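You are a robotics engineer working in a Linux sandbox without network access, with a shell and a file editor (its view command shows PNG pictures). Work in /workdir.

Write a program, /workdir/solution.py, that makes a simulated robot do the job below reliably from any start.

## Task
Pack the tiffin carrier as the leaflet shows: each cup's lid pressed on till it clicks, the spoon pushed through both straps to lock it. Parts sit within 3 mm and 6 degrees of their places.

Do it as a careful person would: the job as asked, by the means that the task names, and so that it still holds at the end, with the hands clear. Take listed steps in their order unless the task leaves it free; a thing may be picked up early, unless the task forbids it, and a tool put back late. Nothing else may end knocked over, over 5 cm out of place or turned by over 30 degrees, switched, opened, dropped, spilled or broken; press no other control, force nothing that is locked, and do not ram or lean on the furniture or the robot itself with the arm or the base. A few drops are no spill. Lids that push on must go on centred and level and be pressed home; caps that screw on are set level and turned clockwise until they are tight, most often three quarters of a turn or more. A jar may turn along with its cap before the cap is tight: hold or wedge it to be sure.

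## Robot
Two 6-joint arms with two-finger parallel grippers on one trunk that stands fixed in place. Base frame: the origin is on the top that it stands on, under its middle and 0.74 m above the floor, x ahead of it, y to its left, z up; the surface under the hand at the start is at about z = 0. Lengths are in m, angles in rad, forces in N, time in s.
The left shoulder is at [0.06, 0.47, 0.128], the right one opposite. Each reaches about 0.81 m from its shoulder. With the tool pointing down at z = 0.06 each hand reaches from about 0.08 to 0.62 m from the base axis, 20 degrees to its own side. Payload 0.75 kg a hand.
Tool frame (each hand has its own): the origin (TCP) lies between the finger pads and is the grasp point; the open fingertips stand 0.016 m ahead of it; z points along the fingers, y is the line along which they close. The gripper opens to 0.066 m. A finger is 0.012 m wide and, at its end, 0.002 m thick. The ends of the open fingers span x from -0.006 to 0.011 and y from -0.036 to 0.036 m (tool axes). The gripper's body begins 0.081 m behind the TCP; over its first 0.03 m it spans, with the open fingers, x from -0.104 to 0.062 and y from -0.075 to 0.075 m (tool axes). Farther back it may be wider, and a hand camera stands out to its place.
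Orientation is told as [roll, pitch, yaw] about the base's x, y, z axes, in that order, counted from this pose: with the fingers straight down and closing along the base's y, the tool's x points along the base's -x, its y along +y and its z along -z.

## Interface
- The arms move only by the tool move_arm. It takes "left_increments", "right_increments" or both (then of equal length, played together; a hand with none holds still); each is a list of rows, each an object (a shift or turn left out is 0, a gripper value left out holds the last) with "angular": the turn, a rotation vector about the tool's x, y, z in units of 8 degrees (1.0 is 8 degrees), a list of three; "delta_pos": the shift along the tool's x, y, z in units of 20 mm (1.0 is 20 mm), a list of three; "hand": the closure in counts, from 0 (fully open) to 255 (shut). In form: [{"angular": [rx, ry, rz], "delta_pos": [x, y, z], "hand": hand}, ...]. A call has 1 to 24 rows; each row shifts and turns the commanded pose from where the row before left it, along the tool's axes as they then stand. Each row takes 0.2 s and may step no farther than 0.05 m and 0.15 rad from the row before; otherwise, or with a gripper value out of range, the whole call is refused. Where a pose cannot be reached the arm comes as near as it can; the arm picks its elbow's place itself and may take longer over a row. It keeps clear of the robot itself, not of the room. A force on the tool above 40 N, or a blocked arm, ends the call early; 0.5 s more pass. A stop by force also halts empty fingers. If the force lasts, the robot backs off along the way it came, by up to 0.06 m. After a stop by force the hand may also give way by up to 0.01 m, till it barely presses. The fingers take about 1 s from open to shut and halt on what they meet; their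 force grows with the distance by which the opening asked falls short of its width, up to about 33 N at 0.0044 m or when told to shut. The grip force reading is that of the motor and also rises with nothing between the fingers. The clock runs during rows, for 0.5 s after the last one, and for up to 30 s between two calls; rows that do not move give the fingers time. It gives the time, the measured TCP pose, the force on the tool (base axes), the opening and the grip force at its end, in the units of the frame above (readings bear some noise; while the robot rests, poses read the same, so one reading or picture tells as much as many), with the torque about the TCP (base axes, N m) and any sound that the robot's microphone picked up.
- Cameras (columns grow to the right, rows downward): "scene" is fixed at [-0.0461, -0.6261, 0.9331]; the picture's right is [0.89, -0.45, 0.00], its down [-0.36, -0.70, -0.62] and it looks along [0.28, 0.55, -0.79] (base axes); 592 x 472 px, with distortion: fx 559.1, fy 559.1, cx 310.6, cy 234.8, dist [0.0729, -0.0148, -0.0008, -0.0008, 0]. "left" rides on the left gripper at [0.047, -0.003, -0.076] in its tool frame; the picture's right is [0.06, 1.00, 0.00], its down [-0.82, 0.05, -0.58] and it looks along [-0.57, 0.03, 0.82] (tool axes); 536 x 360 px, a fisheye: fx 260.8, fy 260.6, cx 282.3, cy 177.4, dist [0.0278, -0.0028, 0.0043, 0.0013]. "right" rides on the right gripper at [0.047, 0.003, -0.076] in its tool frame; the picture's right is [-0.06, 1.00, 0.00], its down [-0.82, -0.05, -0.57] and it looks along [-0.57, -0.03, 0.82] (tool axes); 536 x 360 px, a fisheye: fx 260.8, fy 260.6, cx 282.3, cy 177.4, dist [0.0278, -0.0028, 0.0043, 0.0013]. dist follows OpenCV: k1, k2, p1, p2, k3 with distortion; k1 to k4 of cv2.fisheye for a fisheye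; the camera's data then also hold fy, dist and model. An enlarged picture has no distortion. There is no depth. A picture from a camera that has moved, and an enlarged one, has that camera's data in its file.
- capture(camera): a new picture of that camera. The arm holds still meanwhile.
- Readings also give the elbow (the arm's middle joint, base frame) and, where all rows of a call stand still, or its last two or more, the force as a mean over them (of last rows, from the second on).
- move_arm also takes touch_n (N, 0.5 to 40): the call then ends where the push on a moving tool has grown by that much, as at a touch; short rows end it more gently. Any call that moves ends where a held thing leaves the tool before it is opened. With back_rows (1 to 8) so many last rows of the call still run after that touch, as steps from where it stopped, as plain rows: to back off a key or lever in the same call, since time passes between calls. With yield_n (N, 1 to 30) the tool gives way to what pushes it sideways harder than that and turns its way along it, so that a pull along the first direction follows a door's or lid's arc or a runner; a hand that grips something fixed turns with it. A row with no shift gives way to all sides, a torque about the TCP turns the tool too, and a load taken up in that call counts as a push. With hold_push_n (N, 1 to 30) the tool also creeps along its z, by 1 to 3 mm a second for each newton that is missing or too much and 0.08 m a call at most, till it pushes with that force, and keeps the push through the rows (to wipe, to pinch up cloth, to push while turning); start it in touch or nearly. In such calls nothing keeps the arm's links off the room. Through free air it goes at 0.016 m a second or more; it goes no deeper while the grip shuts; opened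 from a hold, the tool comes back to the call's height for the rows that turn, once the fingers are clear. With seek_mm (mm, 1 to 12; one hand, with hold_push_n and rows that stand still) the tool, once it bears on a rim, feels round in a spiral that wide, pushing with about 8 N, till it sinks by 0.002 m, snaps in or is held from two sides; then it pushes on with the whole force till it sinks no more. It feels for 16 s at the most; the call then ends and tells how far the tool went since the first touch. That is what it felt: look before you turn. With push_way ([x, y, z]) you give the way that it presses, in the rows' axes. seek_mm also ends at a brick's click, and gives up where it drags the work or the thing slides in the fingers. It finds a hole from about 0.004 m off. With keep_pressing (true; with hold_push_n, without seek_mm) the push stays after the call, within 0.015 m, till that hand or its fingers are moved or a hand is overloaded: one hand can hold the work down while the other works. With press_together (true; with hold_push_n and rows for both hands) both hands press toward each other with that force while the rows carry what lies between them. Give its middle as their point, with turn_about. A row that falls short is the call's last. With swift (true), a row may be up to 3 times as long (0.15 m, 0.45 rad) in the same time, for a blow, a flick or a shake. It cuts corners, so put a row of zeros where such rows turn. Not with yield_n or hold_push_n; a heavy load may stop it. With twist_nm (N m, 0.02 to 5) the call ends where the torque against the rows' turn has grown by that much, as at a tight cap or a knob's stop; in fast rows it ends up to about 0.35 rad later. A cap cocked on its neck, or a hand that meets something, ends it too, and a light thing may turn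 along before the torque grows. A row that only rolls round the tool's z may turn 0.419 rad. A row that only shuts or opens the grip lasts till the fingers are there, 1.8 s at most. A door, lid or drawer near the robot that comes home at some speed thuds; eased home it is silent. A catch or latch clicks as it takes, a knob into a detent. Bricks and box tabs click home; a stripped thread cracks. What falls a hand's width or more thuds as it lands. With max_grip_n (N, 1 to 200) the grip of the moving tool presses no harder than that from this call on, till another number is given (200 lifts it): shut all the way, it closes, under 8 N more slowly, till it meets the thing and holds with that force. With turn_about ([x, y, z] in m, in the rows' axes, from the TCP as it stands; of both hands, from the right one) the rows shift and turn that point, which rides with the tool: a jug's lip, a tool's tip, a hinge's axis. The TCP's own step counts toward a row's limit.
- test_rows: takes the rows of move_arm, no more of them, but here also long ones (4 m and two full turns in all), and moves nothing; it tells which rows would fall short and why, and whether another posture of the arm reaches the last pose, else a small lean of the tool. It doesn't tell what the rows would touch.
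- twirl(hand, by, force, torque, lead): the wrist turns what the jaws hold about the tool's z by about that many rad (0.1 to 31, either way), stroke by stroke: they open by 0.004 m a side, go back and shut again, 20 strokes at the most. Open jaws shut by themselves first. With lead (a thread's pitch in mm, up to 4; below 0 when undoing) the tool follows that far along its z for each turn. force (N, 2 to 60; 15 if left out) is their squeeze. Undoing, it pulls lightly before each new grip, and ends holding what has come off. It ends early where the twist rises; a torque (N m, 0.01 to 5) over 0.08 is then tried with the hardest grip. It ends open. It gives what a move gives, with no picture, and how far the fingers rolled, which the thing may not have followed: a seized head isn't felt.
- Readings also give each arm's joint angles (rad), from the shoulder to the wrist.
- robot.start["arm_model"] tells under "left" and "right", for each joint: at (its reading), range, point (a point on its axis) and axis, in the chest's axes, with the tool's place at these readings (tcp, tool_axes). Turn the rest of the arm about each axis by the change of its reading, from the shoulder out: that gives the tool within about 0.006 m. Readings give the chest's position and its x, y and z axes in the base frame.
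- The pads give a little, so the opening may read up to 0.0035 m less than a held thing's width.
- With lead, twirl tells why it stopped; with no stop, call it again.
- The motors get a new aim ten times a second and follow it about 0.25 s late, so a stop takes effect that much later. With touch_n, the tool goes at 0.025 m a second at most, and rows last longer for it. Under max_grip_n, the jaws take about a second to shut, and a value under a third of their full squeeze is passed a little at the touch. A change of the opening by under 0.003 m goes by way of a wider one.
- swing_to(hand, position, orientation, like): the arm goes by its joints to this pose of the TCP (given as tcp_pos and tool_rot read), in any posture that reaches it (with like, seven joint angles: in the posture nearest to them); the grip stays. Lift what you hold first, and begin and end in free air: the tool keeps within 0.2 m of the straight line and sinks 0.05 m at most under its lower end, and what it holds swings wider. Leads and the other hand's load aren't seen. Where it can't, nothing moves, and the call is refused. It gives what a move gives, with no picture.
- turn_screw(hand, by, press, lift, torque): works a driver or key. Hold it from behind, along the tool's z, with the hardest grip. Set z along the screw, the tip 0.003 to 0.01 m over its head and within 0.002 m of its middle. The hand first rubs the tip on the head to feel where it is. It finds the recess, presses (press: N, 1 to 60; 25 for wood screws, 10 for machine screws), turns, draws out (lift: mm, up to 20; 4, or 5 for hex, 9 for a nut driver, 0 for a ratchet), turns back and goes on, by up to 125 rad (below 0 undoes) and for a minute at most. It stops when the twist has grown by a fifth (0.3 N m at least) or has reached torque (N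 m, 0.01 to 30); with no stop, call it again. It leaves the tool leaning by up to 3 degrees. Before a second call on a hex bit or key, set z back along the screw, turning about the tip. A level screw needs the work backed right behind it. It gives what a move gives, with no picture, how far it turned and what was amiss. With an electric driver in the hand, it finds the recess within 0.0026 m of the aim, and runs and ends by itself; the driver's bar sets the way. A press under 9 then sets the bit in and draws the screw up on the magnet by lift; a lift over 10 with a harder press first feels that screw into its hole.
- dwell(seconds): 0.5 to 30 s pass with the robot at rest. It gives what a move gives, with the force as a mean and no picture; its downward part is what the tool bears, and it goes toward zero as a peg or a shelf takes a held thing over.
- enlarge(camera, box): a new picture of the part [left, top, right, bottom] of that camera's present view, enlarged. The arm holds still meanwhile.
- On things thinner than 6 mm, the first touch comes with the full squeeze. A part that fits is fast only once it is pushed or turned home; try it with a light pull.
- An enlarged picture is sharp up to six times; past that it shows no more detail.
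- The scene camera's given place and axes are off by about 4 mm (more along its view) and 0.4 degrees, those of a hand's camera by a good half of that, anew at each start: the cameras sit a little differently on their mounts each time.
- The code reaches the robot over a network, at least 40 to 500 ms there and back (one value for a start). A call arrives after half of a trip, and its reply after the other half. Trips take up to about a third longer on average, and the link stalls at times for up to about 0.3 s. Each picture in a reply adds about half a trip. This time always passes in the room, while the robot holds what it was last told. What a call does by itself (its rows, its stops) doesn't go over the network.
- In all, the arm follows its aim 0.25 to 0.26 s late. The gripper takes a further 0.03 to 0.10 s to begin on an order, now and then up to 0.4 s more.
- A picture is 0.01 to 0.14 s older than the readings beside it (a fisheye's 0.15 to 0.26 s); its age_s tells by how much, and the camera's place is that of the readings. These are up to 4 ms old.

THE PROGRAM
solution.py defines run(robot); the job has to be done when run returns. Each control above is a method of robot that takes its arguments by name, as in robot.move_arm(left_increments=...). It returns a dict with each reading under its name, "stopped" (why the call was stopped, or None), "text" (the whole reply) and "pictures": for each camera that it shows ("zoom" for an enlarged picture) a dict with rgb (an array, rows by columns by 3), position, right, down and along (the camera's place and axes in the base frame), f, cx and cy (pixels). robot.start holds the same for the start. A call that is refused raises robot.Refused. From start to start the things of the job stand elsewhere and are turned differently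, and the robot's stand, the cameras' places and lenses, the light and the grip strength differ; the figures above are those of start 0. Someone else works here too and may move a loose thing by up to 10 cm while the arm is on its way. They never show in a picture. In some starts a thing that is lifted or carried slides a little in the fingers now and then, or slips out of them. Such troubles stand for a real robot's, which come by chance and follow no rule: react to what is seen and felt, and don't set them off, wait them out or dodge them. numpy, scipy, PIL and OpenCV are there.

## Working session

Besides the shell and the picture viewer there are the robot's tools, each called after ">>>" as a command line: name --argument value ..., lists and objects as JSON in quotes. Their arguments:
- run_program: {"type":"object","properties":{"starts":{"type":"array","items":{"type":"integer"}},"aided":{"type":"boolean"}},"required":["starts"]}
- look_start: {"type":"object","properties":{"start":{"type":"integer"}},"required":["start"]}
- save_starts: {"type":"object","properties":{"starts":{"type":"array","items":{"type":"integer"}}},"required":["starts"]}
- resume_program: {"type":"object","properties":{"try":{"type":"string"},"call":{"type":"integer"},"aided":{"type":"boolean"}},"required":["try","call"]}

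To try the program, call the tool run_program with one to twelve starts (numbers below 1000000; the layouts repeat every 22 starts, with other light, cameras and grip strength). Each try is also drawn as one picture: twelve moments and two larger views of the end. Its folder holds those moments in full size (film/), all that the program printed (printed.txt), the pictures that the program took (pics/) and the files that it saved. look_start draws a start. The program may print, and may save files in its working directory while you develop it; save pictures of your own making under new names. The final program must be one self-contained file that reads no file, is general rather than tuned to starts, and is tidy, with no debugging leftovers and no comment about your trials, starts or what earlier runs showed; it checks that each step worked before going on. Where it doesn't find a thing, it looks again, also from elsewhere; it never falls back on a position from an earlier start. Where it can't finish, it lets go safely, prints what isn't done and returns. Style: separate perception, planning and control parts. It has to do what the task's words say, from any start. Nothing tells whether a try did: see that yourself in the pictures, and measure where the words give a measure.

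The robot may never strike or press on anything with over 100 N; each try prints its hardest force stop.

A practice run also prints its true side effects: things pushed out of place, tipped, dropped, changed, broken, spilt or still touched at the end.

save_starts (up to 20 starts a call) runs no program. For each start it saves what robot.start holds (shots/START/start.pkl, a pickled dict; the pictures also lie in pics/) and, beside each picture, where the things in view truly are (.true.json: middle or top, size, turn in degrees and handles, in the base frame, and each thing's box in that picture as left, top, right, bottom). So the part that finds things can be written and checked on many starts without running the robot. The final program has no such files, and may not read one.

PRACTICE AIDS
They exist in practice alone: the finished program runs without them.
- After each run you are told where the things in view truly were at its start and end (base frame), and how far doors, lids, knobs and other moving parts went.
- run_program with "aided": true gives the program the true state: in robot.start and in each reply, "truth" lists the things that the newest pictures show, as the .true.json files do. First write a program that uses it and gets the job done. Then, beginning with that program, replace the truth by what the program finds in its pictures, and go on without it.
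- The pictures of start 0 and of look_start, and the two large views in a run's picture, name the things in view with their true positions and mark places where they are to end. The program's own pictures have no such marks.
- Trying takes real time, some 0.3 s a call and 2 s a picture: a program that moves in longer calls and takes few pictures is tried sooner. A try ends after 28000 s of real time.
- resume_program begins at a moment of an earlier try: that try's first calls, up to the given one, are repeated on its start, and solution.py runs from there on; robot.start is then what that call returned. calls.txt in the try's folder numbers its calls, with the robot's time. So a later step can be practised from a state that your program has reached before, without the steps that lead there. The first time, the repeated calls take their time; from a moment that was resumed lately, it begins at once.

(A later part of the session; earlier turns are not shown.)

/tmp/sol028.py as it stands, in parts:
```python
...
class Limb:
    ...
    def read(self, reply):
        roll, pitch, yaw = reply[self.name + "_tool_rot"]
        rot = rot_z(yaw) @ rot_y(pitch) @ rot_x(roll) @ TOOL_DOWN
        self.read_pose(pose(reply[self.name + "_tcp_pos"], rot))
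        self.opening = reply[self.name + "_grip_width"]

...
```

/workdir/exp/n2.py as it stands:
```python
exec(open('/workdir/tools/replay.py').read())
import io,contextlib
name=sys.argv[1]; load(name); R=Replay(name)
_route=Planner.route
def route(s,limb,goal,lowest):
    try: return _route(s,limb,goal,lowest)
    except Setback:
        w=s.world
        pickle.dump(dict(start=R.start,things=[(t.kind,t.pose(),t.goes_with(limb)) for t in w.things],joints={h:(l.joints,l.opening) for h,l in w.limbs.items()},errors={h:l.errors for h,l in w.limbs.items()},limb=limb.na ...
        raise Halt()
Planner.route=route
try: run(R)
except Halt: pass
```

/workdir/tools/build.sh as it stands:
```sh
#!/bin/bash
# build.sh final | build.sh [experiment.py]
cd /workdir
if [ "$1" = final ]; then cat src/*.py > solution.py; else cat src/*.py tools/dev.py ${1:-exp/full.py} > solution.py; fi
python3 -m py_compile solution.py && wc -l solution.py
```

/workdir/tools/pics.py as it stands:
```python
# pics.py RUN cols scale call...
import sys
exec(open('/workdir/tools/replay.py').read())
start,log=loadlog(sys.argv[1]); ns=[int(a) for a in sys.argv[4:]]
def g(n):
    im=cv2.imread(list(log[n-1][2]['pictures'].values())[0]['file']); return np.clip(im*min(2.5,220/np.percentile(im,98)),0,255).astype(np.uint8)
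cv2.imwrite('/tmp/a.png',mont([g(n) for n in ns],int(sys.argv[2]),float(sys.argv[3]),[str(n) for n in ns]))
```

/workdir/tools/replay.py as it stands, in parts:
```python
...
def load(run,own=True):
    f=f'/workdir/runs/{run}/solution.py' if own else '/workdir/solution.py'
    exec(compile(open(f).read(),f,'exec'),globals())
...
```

```bash
cd /workdir; export OMP_NUM_THREADS=1 OPENBLAS_NUM_THREADS=1; sed -n 195,457p src/60_planning.py; cat exp/n1.py; python3 exp/n2.py 032_start177 | tail -3
```

```text
# ======================================================================================
# Planning: clearance, transfers and paths
# ======================================================================================

Transfer = namedtuple("Transfer", "cost limb grasp turn seat")
TOO_COSTLY, RELAY_COST = 44, 3
FREE_AIR, SAFE_HEIGHT, MOST_TILT = 0.02, 0.31, 8 * DEG


def gap_between(movers, obstacles, limit):
    """The least distance between two lists of placed shapes, or the limit if that is less."""
    centres = np.array([carry(place, shape.centre) for shape, place in obstacles])
    radii = np.array([shape.radius for shape, _ in obstacles])
    for shape, place in movers:
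        for k in np.flatnonzero(norm(centres - carry(place, shape.centre)) < radii + shape.radius + limit):
            other, where = obstacles[k]
            relative = inverse(where) @ place
            limit = other.gap_to(carry(relative, shape.skin), limit)
            limit = shape.gap_to(carry(inverse(relative), other.skin), limit)
            if limit <= 0:
                return 0
    return limit


def height_of(movers):
    return min((shape.skin @ place[2, :3]).min() + place[2, 3] for shape, place in movers)


def digging(tool, opening):
    """How far the fingers would reach into the table."""
    return max(0, -height_of(fingers_at(tool, opening)))


def gap_to_base(limb, palm):
    """The robot by itself keeps the palm well clear of the arm's base."""
    return gap_between([palm], [limb.base()], 80 * MM) - 40 * MM


def strain(joints):
    """What a posture costs: more near the joints' limits and with the arm stretched."""
    room = np.minimum(joints - JOINT_LOW, JOINT_HIGH - joints).min()
    if room < 0.03 or joints[2] < 0.48 or joints[4] < 0.2:
        return np.inf
    return (2 * max(0, 1 - room / 0.25) ** 2 + 8 * max(0, 1.15 - joints[2]) ** 2 + 40 * max(0, 0.62 - joints[2])
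            + 4 * max(0, 0.6 - joints[4]) + 0.04 * joints[5] ** 2)


def bent(joints, elbow):
    """The posture drawn up and in until the elbow has that bend; a stretched arm feels forces that are not there."""
    return joints + max(0, elbow - joints[2]) * np.array([0, -0.75, 1, 0, -0.25, 0])


def straight(limb, start, goal, step=4 * MM):
    """The joint path on which the tool goes straight from one pose to another."""
    delta = difference(goal, start)
    count = int(max(norm(delta[:3]) / step, norm(delta[3:]) / 0.05)) + 1
    return [limb.solve(nudged(start, delta * (k + 1) / count)) for k in range(count)]


class Planner:
    """Chooses arms, grasps, spots and paths in the world as it is known."""

    def __init__(self, world):
        self.world = world

    def obstacles(self, *movers):
        things = [thing for thing in self.world.things if not any(map(thing.goes_with, movers))]
        return self.world.fixtures() + [(thing.shape, thing.pose()) for thing in things]

    def overhang(self, points):
        """How far points lie beyond the part of the table on which the job's things were seen."""
        planes = self.world.ground.equations
        return max(0, (points[:, :2] @ planes[:, :2].T + planes[:, 2]).max())

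    def crowding(self, limb, tools, opening, obstacles):
        """What it costs that the arm passes near things at these poses."""
        gap = 15 * MM
        for tool in tools:
            upper, fore, palm, *fingers = limb.shapes(limb.solve(tool), opening)
            gap = min(height_of([fore, palm]), gap_between([fore, palm], obstacles, 2 * gap)) / 2
            gap = gap_between([upper, *fingers], obstacles, min(gap, gap_to_base(limb, palm)))
            if gap < 1.2 * MM:
                return np.inf
        return (9 * MM / gap - 0.6 + 0.5 * digging(tools[0], opening) / MM
                + 12 * self.overhang(carry(tools[0], PALM.skin[::12])))

    def stances(self, thing, places, taking):
        """A function of limb and grasp: the cost and the thing's turn that suit these places best."""
        obstacles, turns = self.obstacles(thing), symmetries(thing)

        @lru_cache(maxsize=None)
        def stance(limb, grasp):
            ways = [[place @ turn @ grasp.tool for place in places] for turn in turns]
            if taking:
                ways = [[tool, raised(tool, 25 * MM), lookout(thing, tool)] for tool, *_ in ways]
            strains = [max(strain(limb.true_joints(tool) - limb.errors[:6]) for tool in (way[0], way[-1]))
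                       for way in ways]
            best = TOO_COSTLY, None
            for k in np.argsort(strains):
                if strains[k] < best[0] - 0.2:
                    opening = grasp.opening if taking else grasp.release
                    cost = strains[k] + self.crowding(limb, ways[k], opening, obstacles)
                    best = (cost, turns[k]) if cost < best[0] else best
            return best
        return stance

    def cheapest(self, grasps, taking, putting, seat, bound):
        best = Transfer(bound, None, None, None, seat)
        for grasp, limb in itertools.product(grasps, self.world.limbs.values()):
            if grasp.cost < best.cost and grasp.cost + taking(limb, grasp)[0] < best.cost:
                cost = grasp.cost + taking(limb, grasp)[0] + putting(limb, grasp)[0]
                if cost < best.cost:
                    best = Transfer(cost, limb, grasp, taking(limb, grasp)[1], seat)
        return best

    def transfer(self, thing, seat, grasps):
        """The best way to bring a thing to a seat, or else to a spot from which that is easier.

        Fingers that are wide open find room only on the table.
        """
        taking = self.stances(thing, [thing.pose()], True)
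        putting = self.stances(thing, seat.poses(), False)
        slim = [grasp for grasp in grasps if grasp.release < FULL_OPENING]
        best = self.cheapest(slim, taking, putting, seat, TOO_COSTLY)
        for count, spot in enumerate(self.spots(thing)[:60] if best.cost > RELAY_COST + 3 else []):
            if count >= 8 and best.limb and thing.kind in ROUND:
                break
            resting = self.stances(thing, spot.poses(), True)
            first = self.cheapest(grasps, taking, resting, spot, best.cost - RELAY_COST)
            second = self.cheapest(slim, resting, putting, seat, best.cost - RELAY_COST - first.cost)
            if first.limb and second.limb:
                best = first._replace(cost=first.cost + second.cost + RELAY_COST)
        return best

    def effort(self, thing, places, taking=False, bound=TOO_COSTLY):
        """What it costs at the least to take a thing at these places, or to lead it along them."""
        stance = self.stances(thing, places, taking)
        return self.cheapest(grasps_for(thing), stance, lambda *_: (0, None), None, bound).cost

    def stroke(self, spoon, thing):
        """The best stroke that brings a thing well within reach."""
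        obstacles = self.obstacles(thing, spoon)
        best = TOO_COSTLY, None
        yaws, lengths = np.radians(both_ways(*range(10, 80, 10))) + np.pi, both_ways(80, 130, 180, 230)[1:]
        for yaw, length, radius in itertools.product(yaws, lengths, (250, 1000)):
            stroke = Stroke(thing, yaw, length, radius)
            movers = [(spoon.shape, place) for place in stroke.poses()] + [(thing.shape, p) for p in stroke.track]
            if gap_between(movers, obstacles, FREE_AIR) > FREE_AIR / 2:
                beyond = pose(1.025 * stroke.track[-1][:3, 3])
                cost = abs(length) / 100 + self.effort(thing, [beyond], True, best[0])
                cost += self.effort(spoon, stroke.poses(), False, best[0] - cost + 1)
                best = (cost, stroke) if cost < best[0] else best
        if best[1] is None:
            raise Unfinished(f"the {thing.kind} is out of reach")
        return best[1]

    def turn_for(self, thing, grasp, seat):
        """The turn at which a thing best goes to a seat as it sits in the hand, or None."""
        actual = Grasp(inverse(thing.local), grasp.least, grasp.width, grasp.opening, grasp.release)
        return self.stances(thing, seat.poses(), False)(thing.bearer, actual)[1]

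    def has_room(self, thing, grasp, seat):
        """Whether the hand can go all the way to a seat with the thing turned as it is."""
        limb, tools = thing.bearer, [place @ inverse(thing.local) for place in seat.poses()]
        return np.isfinite(sum(strain(limb.solve(tool)) for tool in tools)
                           + self.crowding(limb, tools, grasp.release, self.obstacles(thing)))

    def spots(self, thing):
        """Seats on free parts of the table; roomy ones near to both arms come first."""
        obstacles, options = self.obstacles(thing), []
        yaws = np.arange(0, 2 * np.pi / len(symmetries(thing)) - DEG, 30 * DEG)
        for x, y, yaw in itertools.product(np.arange(0.1, 0.56, 0.04), np.arange(-0.32, 0.6, 0.04), yaws):
            seat = table_seat(thing, x, y, yaw)
            if self.overhang(carry(seat.pose(), thing.shape.skin[::6])) == 0:
                gap = gap_between([(thing.shape, seat.pose())], obstacles, 3 * FREE_AIR)
                if gap > FREE_AIR:
                    reach = max(norm(limb.shoulder[:2, 3] - [x, y]) for limb in self.world.limbs.values())
                    options.append((reach - 2 * gap, seat))
        return [seat for _, seat in sorted(options, key=lambda option: option[0])]

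    def gauge(self, limb, opening=None):
        """A function of the joints: the gap between the limb with its load and all else."""
        others = [link for other in self.world.limbs.values() if other is not limb for link in other.shapes()]
        obstacles = self.obstacles(limb) + others
        carried = [(t.shape, inverse(limb.pose()) @ t.pose()) for t in self.world.things if t.goes_with(limb)]

        def gap(joints, floor=0):
            links = limb.shapes(joints, opening)
            load = [(shape, links[2][1] @ local) for shape, local in carried]
            least = min(height_of(links[1:] + load) - floor, gap_to_base(limb, links[2]),
                        gap_between(links[2:3] + load, links[:1], 2 * FREE_AIR))
            return min(gap_between(links[1:] + load, obstacles, least), 3 * gap_between(links[:1], obstacles, 0.01))
        return gap

    def rise(self, limb):
        """The joint path on which the tool goes up until it is in free air, or as free as it can get."""
        gap, path = self.gauge(limb), [limb.joints]
        while len(path) < 25 and gap(path[-1]) < 1.4 * FREE_AIR:
            joints = bent(limb.solve(raised(limb.pose(path[-1]), 10 * MM)), min(0.7, limb.joints[2]))
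            if np.isinf(strain(bent(joints, 0.7))):
                break
            path.append(joints)
        return path[1:1 + np.argmax([gap(joints) for joints in path])]

    def descent(self, limb):
        """How far the tool can go straight down until it or its load meets something."""
        gap = self.gauge(limb)
        return next((depth for depth in np.arange(0, 0.4, 2 * MM)
                     if gap(limb.solve(raised(limb.pose(), -depth))) <= 0), 0)

    def route(self, limb, goal, lowest):
        """Joint paths up and across to where a straight way leads on to the goal; a load stays upright."""
        held, gap = self.world.held_by(limb), self.gauge(limb)
        if self.overhang(np.array([limb.pose()[:3, 3], goal[:3, 3]])) > 0.08:
            lowest = SAFE_HEIGHT

        def upright(joints):
            if held is None or held.kind in ("lid", "spoon"):
                return joints
            place = limb.pose(joints) @ held.local
            excess = 1 - MOST_TILT / max(MOST_TILT, tilt_of(place))
            return limb.solve(nudged(place, excess * difference(levelled(place), place)) @ inverse(held.local))

        def via(tool, elbow, radius, height):
            """The tool drawn up and in as far as that is easy; for the rest the whole arm tips back."""
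            outward = (tool[:3, 3] - limb.shoulder[:3, 3]) * [1, 1, 0]
            shift = UP * max(0, max(lowest, height) - tool[2, 3]) - unit(outward) * max(0, norm(outward) - radius)
            for share in np.linspace(1, 0, 11):
                joints = limb.solve(pose(share * shift) @ tool)
                if strain(joints) < 4:
                    break
            joints = bent(joints, elbow)
            lacking = max(0, tool[2, 3] + shift[2] - limb.pose(joints)[2, 3])
            return joints - np.eye(6)[1] * min(0.5, lacking / norm(outward))

        def across(first, last):
            length = norm(limb.pose(last)[:3, 3] - limb.pose(first)[:3, 3])
            count = int(abs(last - first).max() / 0.05 + length / 0.025)
            return [upright(first + (last - first) * (k + 1) / (count + 1)) for k in range(count)] + [last]

        needs = [min(FREE_AIR, 0.7 * gap(end)) for end in (limb.joints, limb.solve(goal))]
        best = -0.6 * FREE_AIR, None
        heights = 0.1, 0.15, 0.2, 0.25, 0.28, 0.31, 0.34
        for swing, *option in itertools.product(both_ways(0.12), (0.85, 0), (1, 0.5, 0.4, 0.28), heights):
            first, last = via(limb.pose(), *option), via(goal, *option) + swing * np.eye(6)[0]
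            legs = [straight(limb, limb.pose(), limb.pose(first), 0.015), across(first, last),
                    straight(limb, limb.pose(last), goal, 0.015)]
            path = np.concatenate(legs)
            if (path < JOINT_LOW).any() or (path > JOINT_HIGH).any() or abs(np.diff(path, axis=0)).max() > 0.6:
                continue
            spare = 0
            for leg, need, floor in ((legs[1], FREE_AIR, 55 * MM), (legs[0], needs[0], 0), (legs[2], needs[1], 0)):
                for joints in leg:
                    if spare > best[0] and need > 0:
                        spare = min(spare, (gap(joints, floor) / need - 1) * FREE_AIR)
            best = (spare, legs[:2]) if spare > best[0] else best
            if spare == 0:
                break
        if best[1] is None:
            raise Setback("there is no free way for the arm")
        return best[1]


# why a route fails: python3 exp/n1.py /tmp/noway17_0.pkl
import sys,pickle
src=open('/workdir/solution.py').read()
src=src.replace("""> 0.6:
                continue
            spare = 0""","""> 0.6:
                print(option,'limit/jump',first.round(2).tolist(),last.round(2).tolist(),abs(np.diff(path, axis=0)).max(0).round(2).tolist())
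                continue
            print(option,[round(1e3*min(gap(j) for j in leg)) for leg in legs],[int(np.argmin([gap(j) for j in leg])) for leg in legs],[len(l) for l in legs],np.round(needs,3).tolist(),limb.pose(first)[:3,3]*1e3,limb.pose(last)[:3,3]*1e3)
            spare = 0""")
exec(src)
d=pickle.load(open(sys.argv[1],'rb')); w=World(d['start'])
for h,(j,o) in d['joints'].items(): w.limbs[h].joints=j; w.limbs[h].opening=o
for h,e in d.get("errors",{}).items(): w.limbs[h].correct(e)
L=w.limbs[d['limb']]
for k,T,held in d['things']:
    t=next(m for m in w.missing if m.kind==k); w.find(t,T,spread(1,1,1,1))
    if held: w.hand_over(t,L)
w.ground=ConvexHull(d['ground']); P=Planner(w)
print(L.joints.round(2).tolist(), L.solve(d['goal']).round(2).tolist())
try: P.route(L,d['goal'],d['lowest']); print('ok')
except Setback as e: print(e)
```

```bash
cd /workdir; export OMP_NUM_THREADS=1 OPENBLAS_NUM_THREADS=1; bash tools/build.sh; python3 exp/n1.py /tmp/noway_032_start177.pkl | cut -c1-150 | awk 'NR==1|| (NR<30 && NR%7>=0 && (NR%7==0||NR%7==1||NR%7==6))' ; cat exp/n3.py | head -20; python3 tools/pics.py 032_start182 3 1 556 560 561; python3 - <<'E'
import pickle
s,l=pickle.load(open('/workdir/runs/032_start182/log.pkl','rb'))
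print(l[557][2]['text'][-400:]); 
for i in (555,559,560,570):
    print(i,l[i][0],[(t['centre'],t['tilt']) for t in l[i][2].get('truth',[]) if t['name']=='chutney cup'])
E
```

```text
2415 solution.py
[-0.66, 0.8, 0.6, -0.29, 1.38, -2.5] [-1.0, 0.34, 1.16, 0.24, 1.32, 2.44]
[0.85, 1, 0.28] limit/jump [-0.66, 0.47, 0.85, -0.29, 1.32, -2.5] [-1.0, 0.37, 0.94, 0.23, 1.5, 2.49] [0.01, 0.11, 0.23, 0.02, 0.12, 0.06]
[0.85, 1, 0.31] limit/jump [-0.66, 0.42, 0.85, -0.29, 1.32, -2.5] [-1.0, 0.35, 0.85, 0.23, 1.61, 2.52] [0.01, 0.1, 0.19, 0.03, 0.15, 0.06]
[0.85, 1, 0.34] limit/jump [-0.66, 0.37, 0.85, -0.29, 1.32, -2.5] [-1.0, 0.29, 0.85, 0.23, 1.63, 2.54] [0.01, 0.18, 0.35, 0.03, 0.27, 0.06]
[0.85, 0.5, 0.28] limit/jump [-0.64, 0.26, 1.11, -0.29, 1.41, -2.48] [-1.01, 0.28, 1.07, 0.24, 1.46, 2.47] [0.01, 0.1, 0.19, 0.02, 0.1, 0.06]
[0.85, 0.5, 0.31] limit/jump [-0.64, 0.29, 0.96, -0.29, 1.53, -2.51] [-1.01, 0.32, 0.91, 0.23, 1.58, 2.5] [0.01, 0.08, 0.15, 0.03, 0.09, 0.06]
[0.85, 0.5, 0.34] limit/jump [-0.64, 0.28, 0.85, -0.29, 1.64, -2.55] [-1.01, 0.27, 0.85, 0.24, 1.68, 2.54] [0.01, 0.1, 0.2, 0.03, 0.11, 0.06]
[0.85, 0.4, 0.28] [0, 30, 12] [4, 0, 8] [17, 100, 9] [0.02, 0.008] [354.4 199.2 280. ] [308.4 156.5 280. ]
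[0.85, 0.4, 0.31] limit/jump [-0.61, -0.08, 1.45, -0.3, 1.42, -2.46] [-1.04, -0.06, 1.42, 0.25, 1.46, 2.44] [0.01, 0.07, 0.09, 0.02, 0.03, 0.06]
[0.85, 0.4, 0.34] limit/jump [-0.61, -0.06, 1.32, -0.3, 1.53, -2.48] [-1.04, -0.03, 1.28, 0.24, 1.57, 2.47] [0.01, 0.07, 0.14, 0.03, 0.08, 0.07]
[0.85, 0.28, 0.28] [0, 30, 12] [3, 0, 16] [25, 96, 17] [0.02, 0.008] [266.1 280.4 280. ] [233.9 250.5 280. ]
[0.85, 0.28, 0.31] [0, 30, 12] [3, 0, 16] [25, 98, 17] [0.02, 0.008] [266.1 280.4 310. ] [233.9 250.5 310. ]
[0.85, 0.28, 0.34] [0, 30, 12] [4, 0, 17] [26, 99, 18] [0.02, 0.008] [266.1 280.4 340. ] [233.9 250.5 340. ]
import sys,pickle
exec(open('/workdir/solution.py').read())
d=pickle.load(open(sys.argv[1],'rb')); w=World(d['start'])
for h,(j,o) in d['joints'].items(): w.limbs[h].joints=j; w.limbs[h].opening=o
for h,e in d.get("errors",{}).items(): w.limbs[h].correct(e)
L=w.limbs[d['limb']]
for k,T,held in d['things']:
    t=next(m for m in w.missing if m.kind==k); w.find(t,T,spread(1,1,1,1))
    if held: w.hand_over(t,L)
    print(k,(T[:3,3]*1e3).round(),held)
w.ground=ConvexHull(d['ground']); P=Planner(w)
print(d['goal'].round(2).tolist())
for h in (0,0.1,0.15,0.2):
    j=L.solve(raised(d['goal'],h)); links=L.shapes(j); held=w.held_by(L)
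    links.append((held.shape,L.pose(j)@held.local))
    print(h,j.round(2).tolist(), L.pose(j)[:3,3]*1e3)
    for n,l in zip('upper fore palm f1 f2 load'.split(),links):
        for k,o in enumerate(P.obstacles(L)+w.limbs['right'].shapes()):
            g=gap_between([l],[o],0.03)
            if g<0.03: print('  ',n,k,o[1][:3,3]*1e3,round(g*1e3))
066
right_grasp_force: 0.0
right_joint angles: [-1.602, 0.232, 0.0, 0.979, 0.028, 1.909, 0.009]
right_elbow: [0.0559, -0.5971, 0.4058]
left joints allow a turn about the tool's z of: [3.316, -2.618]
chest position: [0.0, -0.0, 0.128]
chest axes: [[1.0, 0.0, 0.0], [0.0, 1.0, 0.0], [0.0, 0.0, 1.0]]
stopped in row 8 (left hand): the held thing left the tool; the commanded pose is now the measured one
555 capture [([0.154, 0.159, 0.139], 0), ([0.5, 0.063, 0.016], 0), ([0.451, -0.036, 0.045], 1)]
559 capture [([0.154, 0.159, 0.139], 0), ([0.505, 0.071, 0.016], 0), ([0.496, 0.026, 0.025], 83)]
560 enlarge [([0.154, 0.159, 0.139], 0), ([0.505, 0.071, 0.016], 0), ([0.496, 0.026, 0.025], 83)]
570 enlarge [([0.154, 0.159, 0.139], 0), ([0.505, 0.071, 0.016], 0), ([0.496, 0.026, 0.025], 83)]
```

```bash
cd /workdir; cat > exp/r28.py <<'E'
import glob,pickle,re,numpy as np
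n=0
for f in sorted(glob.glob('runs/*/dev.txt')):
    t=open(f).read()
    if t.count('== plan')<5 or '034' in f: continue
    n+=1
    for m in re.finditer(r'^ *(\d+) +\d+ \*\* SETBACK it has slipped',t,re.M):
        c=int(m[1]); kind=re.findall(r'== plan ([a-z ]+?) at',t[:m.start()])[-1]
        s,l=pickle.load(open(f.replace('dev.txt','log.pkl'),'rb'))
        tilted=set()
        for i in range(c,min(c+25,len(l))):
            for x in l[i][2].get('truth',[]):
                if x['tilt']>18 and ('cup' in x['name'] or 'tier' in x['name'] or 'cover' in x['name'] or 'spoon' in x['name']): tilted.add((x['name'],x['tilt']))
        h=max(l[c-1][2][a+'_tcp_pos'][2] for a in('left','right') if l[c-1][2][a+'_grip_width']<0.002)
        print(f[5:-8],c,kind,'z %.2f'%h,list(tilted)[:2])
print(n)
E
python3 exp/r28.py
```

```text
013_start3 356 spoon z 0.14 [('locking spoon', 180)]
018_start80 888 spoon z 0.06 [('locking spoon', 162), ('locking spoon', 78)]
021_start73 37 rice tier z 0.10 []
021_start73 520 empty tier z 0.25 []
023_start94 243 pickle cup z 0.10 []
023_start94 436 empty tier z 0.10 []
023_start96 77 rice tier z 0.32 []
023_start99 455 spoon z 0.08 []
023_start99 490 spoon z 0.08 []
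023_start99 522 spoon z 0.07 []
023_start99 540 spoon z 0.07 []
024_start116 297 pickle cup z 0.08 [('pickle cup', 134)]
024_start116 312 pickle cup z 0.25 [('pickle cup', 134)]
024_start117 566 chutney cup z 0.10 []
024_start117 582 chutney cup z 0.27 []
024_start118 545 chutney cup z 0.24 []
024_start121 294 spoon z 0.20 []
024_start127 774 chutney cup z 0.08 []
025_start140 675 spoon z 0.12 []
025_start140 688 spoon z 0.05 [('locking spoon', 180)]
025_start140 708 spoon z 0.16 [('locking spoon', 171), ('locking spoon', 174)]
025_start140 830 cover z 0.28 [('locking spoon', 180)]
025_start144 796 spoon z 0.20 [('locking spoon', 178), ('locking spoon', 179)]
025_start146 842 cover z 0.27 []
025_start147 759 cover z 0.28 []
025_start153 226 pickle cup z 0.28 []
028_start140 785 spoon z 0.15 []
028_start140 996 spoon z 0.21 []
028_start146 524 empty tier z 0.08 []
028_start166 154 pickle cup z 0.20 []
028_start171 308 pickle cup z 0.25 []
032_start182 559 chutney cup z 0.21 [('chutney cup', 83)]
032_start183 202 pickle cup z 0.23 []
73
```

```bash
cd /workdir; cat src/50_finder.py; grep -n "JOINT_LOW\b.*=\|JOINT_HIGH\b.*=" src/20_robot.py
```

```text
# ======================================================================================
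# Perception: finding things whose place is not known
#
# A thing's level edges at a few heights are swept over the picture's edges as seen from
# above. Each peak is then tested by its colour and by a fit of the whole outline.
# ======================================================================================

Sighting = namedtuple("Sighting", "score kind place fit")
TABLE = np.array([[-0.15, -0.7], [0.95, 1.0]])
RIMS = {"frame": [9.3, 5.2], "rice tier": [62], "empty tier": [62], "pickle cup": [32],
        "chutney cup": [32], "lid": [8.8], "cover": [9], "spoon": [0], "leaflet": [0, 260], "rack": [39, 190]}
SWEPT_YAWS = {"spoon": np.arange(0, 360, 4) * DEG, "leaflet": np.arange(-40, 40, 1) * DEG,
              "rack": np.arange(-40, 40, 1.5) * DEG}
IN_GLARE = {"rice tier": "empty tier", "pickle cup": "lid", "chutney cup": "lid"}
LUGGED = ("frame", "cover", *TIERS)
LUG_TURNS = [pose(rot=rot_z(yaw * DEG)) for yaw in (*range(0, 90, 2), *range(-90, 0, 2))]
FACES = {"rice tier": (45, 55), "empty tier": (45, 55), "pickle cup": (25, 24), "chutney cup": (25, 24),
         "lid": (22, 9), "cover": (55, 9), "frame": (55, 5), "rack": (22, 39.5)}


def peaks(scores, distance, count):
    """The columns and rows of the highest local maxima."""
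    highest = cv2.dilate(scores, np.ones((2 * distance + 1,) * 2))
    rows, columns = np.nonzero((scores >= highest) & (scores > 0.08))
    return np.c_[columns, rows][np.argsort(-scores[rows, columns])[:count]]


def disc(radius, height, least=0.0):
    """Points spread evenly over a level disc, or over its outer part."""
    share = np.linspace(least, 1, 90) ** 0.5
    angles = 2.4 * np.arange(90)
    return np.c_[radius * share * np.cos(angles), radius * share * np.sin(angles), 0 * share + height] * MM


class Search:
    """Looks for the missing things in one picture."""

    def __init__(self, eyes, picture):
        self.eyes, self.world, self.picture = eyes, eyes.world, picture
        self.camera = self.world.cameras[picture.camera].pose()

    def run(self, floor=0):
        """Takes in the best sightings first; each of them then hides the edges that it explains."""
        world, readings = self.world, []
        sightings = [self.sighting(kind, place) for kind in sorted({thing.kind for thing in world.missing})
                     for place in self.candidates(kind, floor) if self.has_colour(kind, place)]
        for _, kind, place, _ in sorted((s for s in sightings if s.score > 0), key=lambda s: -s.score):
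            wanted = [thing for thing in world.missing if thing.kind == kind]
            rivals = self.rivals(kind, place)
            again = wanted and all(t.kind == IN_GLARE.get(kind) for t in rivals) and self.verify(kind, place, rivals)
            if again and again.score > 0:
                world.missing += rivals
                thing = min(wanted, key=lambda t: norm(t.pose()[:3, 3] - place[:3, 3]))
                height, tilt = (6, 2) if kind == "spoon" else (0.1, 0.05)
                world.find(thing, place, spread(200, height, tilt, 1 if kind in ROUND else 30))
                readings.append(self.eyes.reading(again.fit, thing))
        if readings:
            world.update(*stacked(readings))

    def pixels(self, points):
        return self.picture.lens.project(carry(inverse(self.camera), points))

    def from_above(self, height):
        """The picture's edge points, with normals and weights, as if they all lay at this height."""
        picture, eye = self.picture, self.camera[:3, 3]
        rays = [picture.lens.rays(spots) @ self.camera[:3, :3].T
                for spots in (picture.spots, picture.spots + picture.normals[:, ::-1] * [1, -1])]
        spots, ahead = (eye[:2] + ray[:, :2] * (height - eye[2]) / np.minimum(ray[:, 2:], -1e-3) for ray in rays)
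        return spots, unit(ahead - spots)[:, ::-1] * [1, -1], picture.weights

    def candidates(self, kind, floor):
        shape, yaws = SHAPES[kind], SWEPT_YAWS.get(kind, [0])
        if kind == "spoon":
            floor += (SPOON_ON_TABLE[2, 3] + SPOON_ON_REST[2, 3]) / 2
        cell = 3.5 * MM if kind in SWEPT_YAWS else max(1.6 * MM, shape.high[1] / 30)
        solids = [s for s in shape.solids if s.drawn and (kind in SWEPT_YAWS or isinstance(s, Tube))]
        samples = np.concatenate([solid.edges(3 * cell) for solid in solids])
        layers = [(EdgeMap(*self.from_above(floor + height * MM), *TABLE, cell),
                   samples[(abs(samples[:, 0, 2] - height * MM) < 1.5 * MM) & (abs(samples[:, 1, 2]) < 0.1)])
                  for height in RIMS[kind]]
        best = best_yaw = 0
        for yaw in yaws:
            turned = [(edges, rim[::1 + len(rim) // 70] @ rot_z(yaw).T) for edges, rim in layers]
            scores = np.mean([edges.sweep(rim[:, 0, :2], np.cross(rim[:, 1], UP)) for edges, rim in turned], axis=0)
            best, best_yaw = np.maximum(best, scores), np.where(scores > best, yaw, best_yaw)
        return [pose([*(TABLE[0] + cell * np.array([u, v])), floor], rot_z(best_yaw[v, u]))
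                for u, v in peaks(best, 4, 8 if kind in SWEPT_YAWS else 60 if kind in ROUND else 16)]

    def colour(self, points):
        """Redness, yellowness and brightness, as logarithms; glare leaves only a part in full colour."""
        points = unscreened(points[:, None], self.picture, self.camera, self.eyes.screens(self.picture))[:, 0]
        if len(points) < 10:
            return np.full(3, np.nan)
        red, green, blue = sample(self.picture.rgb, self.pixels(points)).T + 4
        return np.log([*np.percentile([red / green, green / blue], 90, axis=1), np.median(red + green + blue)])

    def has_colour(self, kind, place):
        if kind not in FACES:
            return True
        red, yellow, bright = self.colour(carry(place, disc(*FACES[kind])))
        if kind == "rack":
            return red > 0.1
        if kind == "pickle cup":
            return red > 0.2
        if kind == "chutney cup":
            return red < 0 and yellow > 0.32
        if kind == "rice tier":
            return 0 < red < 0.45 and yellow > 0.34
        grey = abs(red) < 0.17 and yellow < 0.3
        return grey and (kind != "lid" or bright > self.colour(carry(place, disc(55, 0, 0.5)))[2] + 0.15)

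    def rivals(self, kind, place):
        """The known things that leave no room for this one."""
        core = carry(place, SHAPES[kind].centre + 0.8 * (SHAPES[kind].skin - SHAPES[kind].centre))
        return [thing for thing in self.world.known()
                if thing.bearer is None and thing.shape.gap_to(carry(inverse(thing.pose()), core), MM) <= 0]

    def sighting(self, kind, place):
        """The best score and place among the yaws at which the lugs or straps are best borne out."""
        if kind not in LUGGED:
            return self.verify(kind, place)
        scores = self.lug_scores(kind, place, [])
        tops = np.flatnonzero((scores >= np.roll(scores, 1)) & (scores >= np.roll(scores, -1)))
        return max((self.verify(kind, place @ LUG_TURNS[k]) for k in tops[np.argsort(-scores[tops])[:3]]),
                   key=lambda sighting: sighting.score)

    def lug_scores(self, kind, place, screens):
        """How well the picture bears out the lugs or straps at each of the turns."""
        picture, shape = self.picture, SHAPES[kind]
        fittings = [solid for solid in shape.solids if isinstance(solid, Hull)]
        pixel = norm(carry(place, shape.centre) - self.camera[:3, 3]) / picture.lens.focal[0]
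        centre, reach = self.pixels(carry(place, shape.centre)), 1.6 * shape.radius / pixel
        edges = EdgeMap(picture.spots, picture.normals, picture.weights, centre - reach, centre + reach,
                        max(1, (2.5 if kind == "frame" else 1.2) * MM / pixel))

        def support(option):
            eye = carry(inverse(option), self.camera[:3, 3])
            samples = unscreened(placed(shape.outline(eye, 3 * MM, False, fittings), option),
                                 picture, self.camera, screens)
            spots, ahead = (self.pixels(samples[:, 0] + samples[:, 1] * d) for d in (0, MM))
            return (edges.support(spots, (ahead - spots)[:, ::-1] * [1, -1]) - 0.05).sum()

        return np.array([support(place @ turn) for turn in LUG_TURNS])

    def verify(self, kind, place, rivals=()):
        """How well the picture bears out a thing there (above zero if it does), with the fitted place."""
        screens = self.eyes.screens(self.picture, rivals, 2 * MM)
        samples, share = visible_outline(SHAPES[kind], place, self.picture, self.camera, screens)
        if len(samples) < 16 or share < 0.4:
            return Sighting(-1, kind, place, None)
        doubt, least, weight = ((spread(3, 6, 2, 2), 0.33, 0.4) if kind == "rack"
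                                else (spread(3, 0.1, 0.5, 2), 0.55, 0.2))
        fit = Fit(self.picture, self.camera, samples, place[:3, 3], doubt)
        telling = fit.hits[carry(inverse(place), samples[:, 0])[:, 0] > (41 * MM if kind == "spoon" else -1)]
        quality = min(fit.quality, 1.2 * telling.sum() / max(20, len(telling)))
        score = quality - least - weight * (1 - share)
        return Sighting(score, kind, nudged(place, fit.delta * [1, 1, 0, 0, 0, 1]), fit)


9:JOINT_LOW = np.array([-3.05, -1.81, 0.035, -3.05, -1.83, -3.05])
10:JOINT_HIGH = np.array([3.05, 1.22, 3.10, 3.05, 2.19, 3.05])
```

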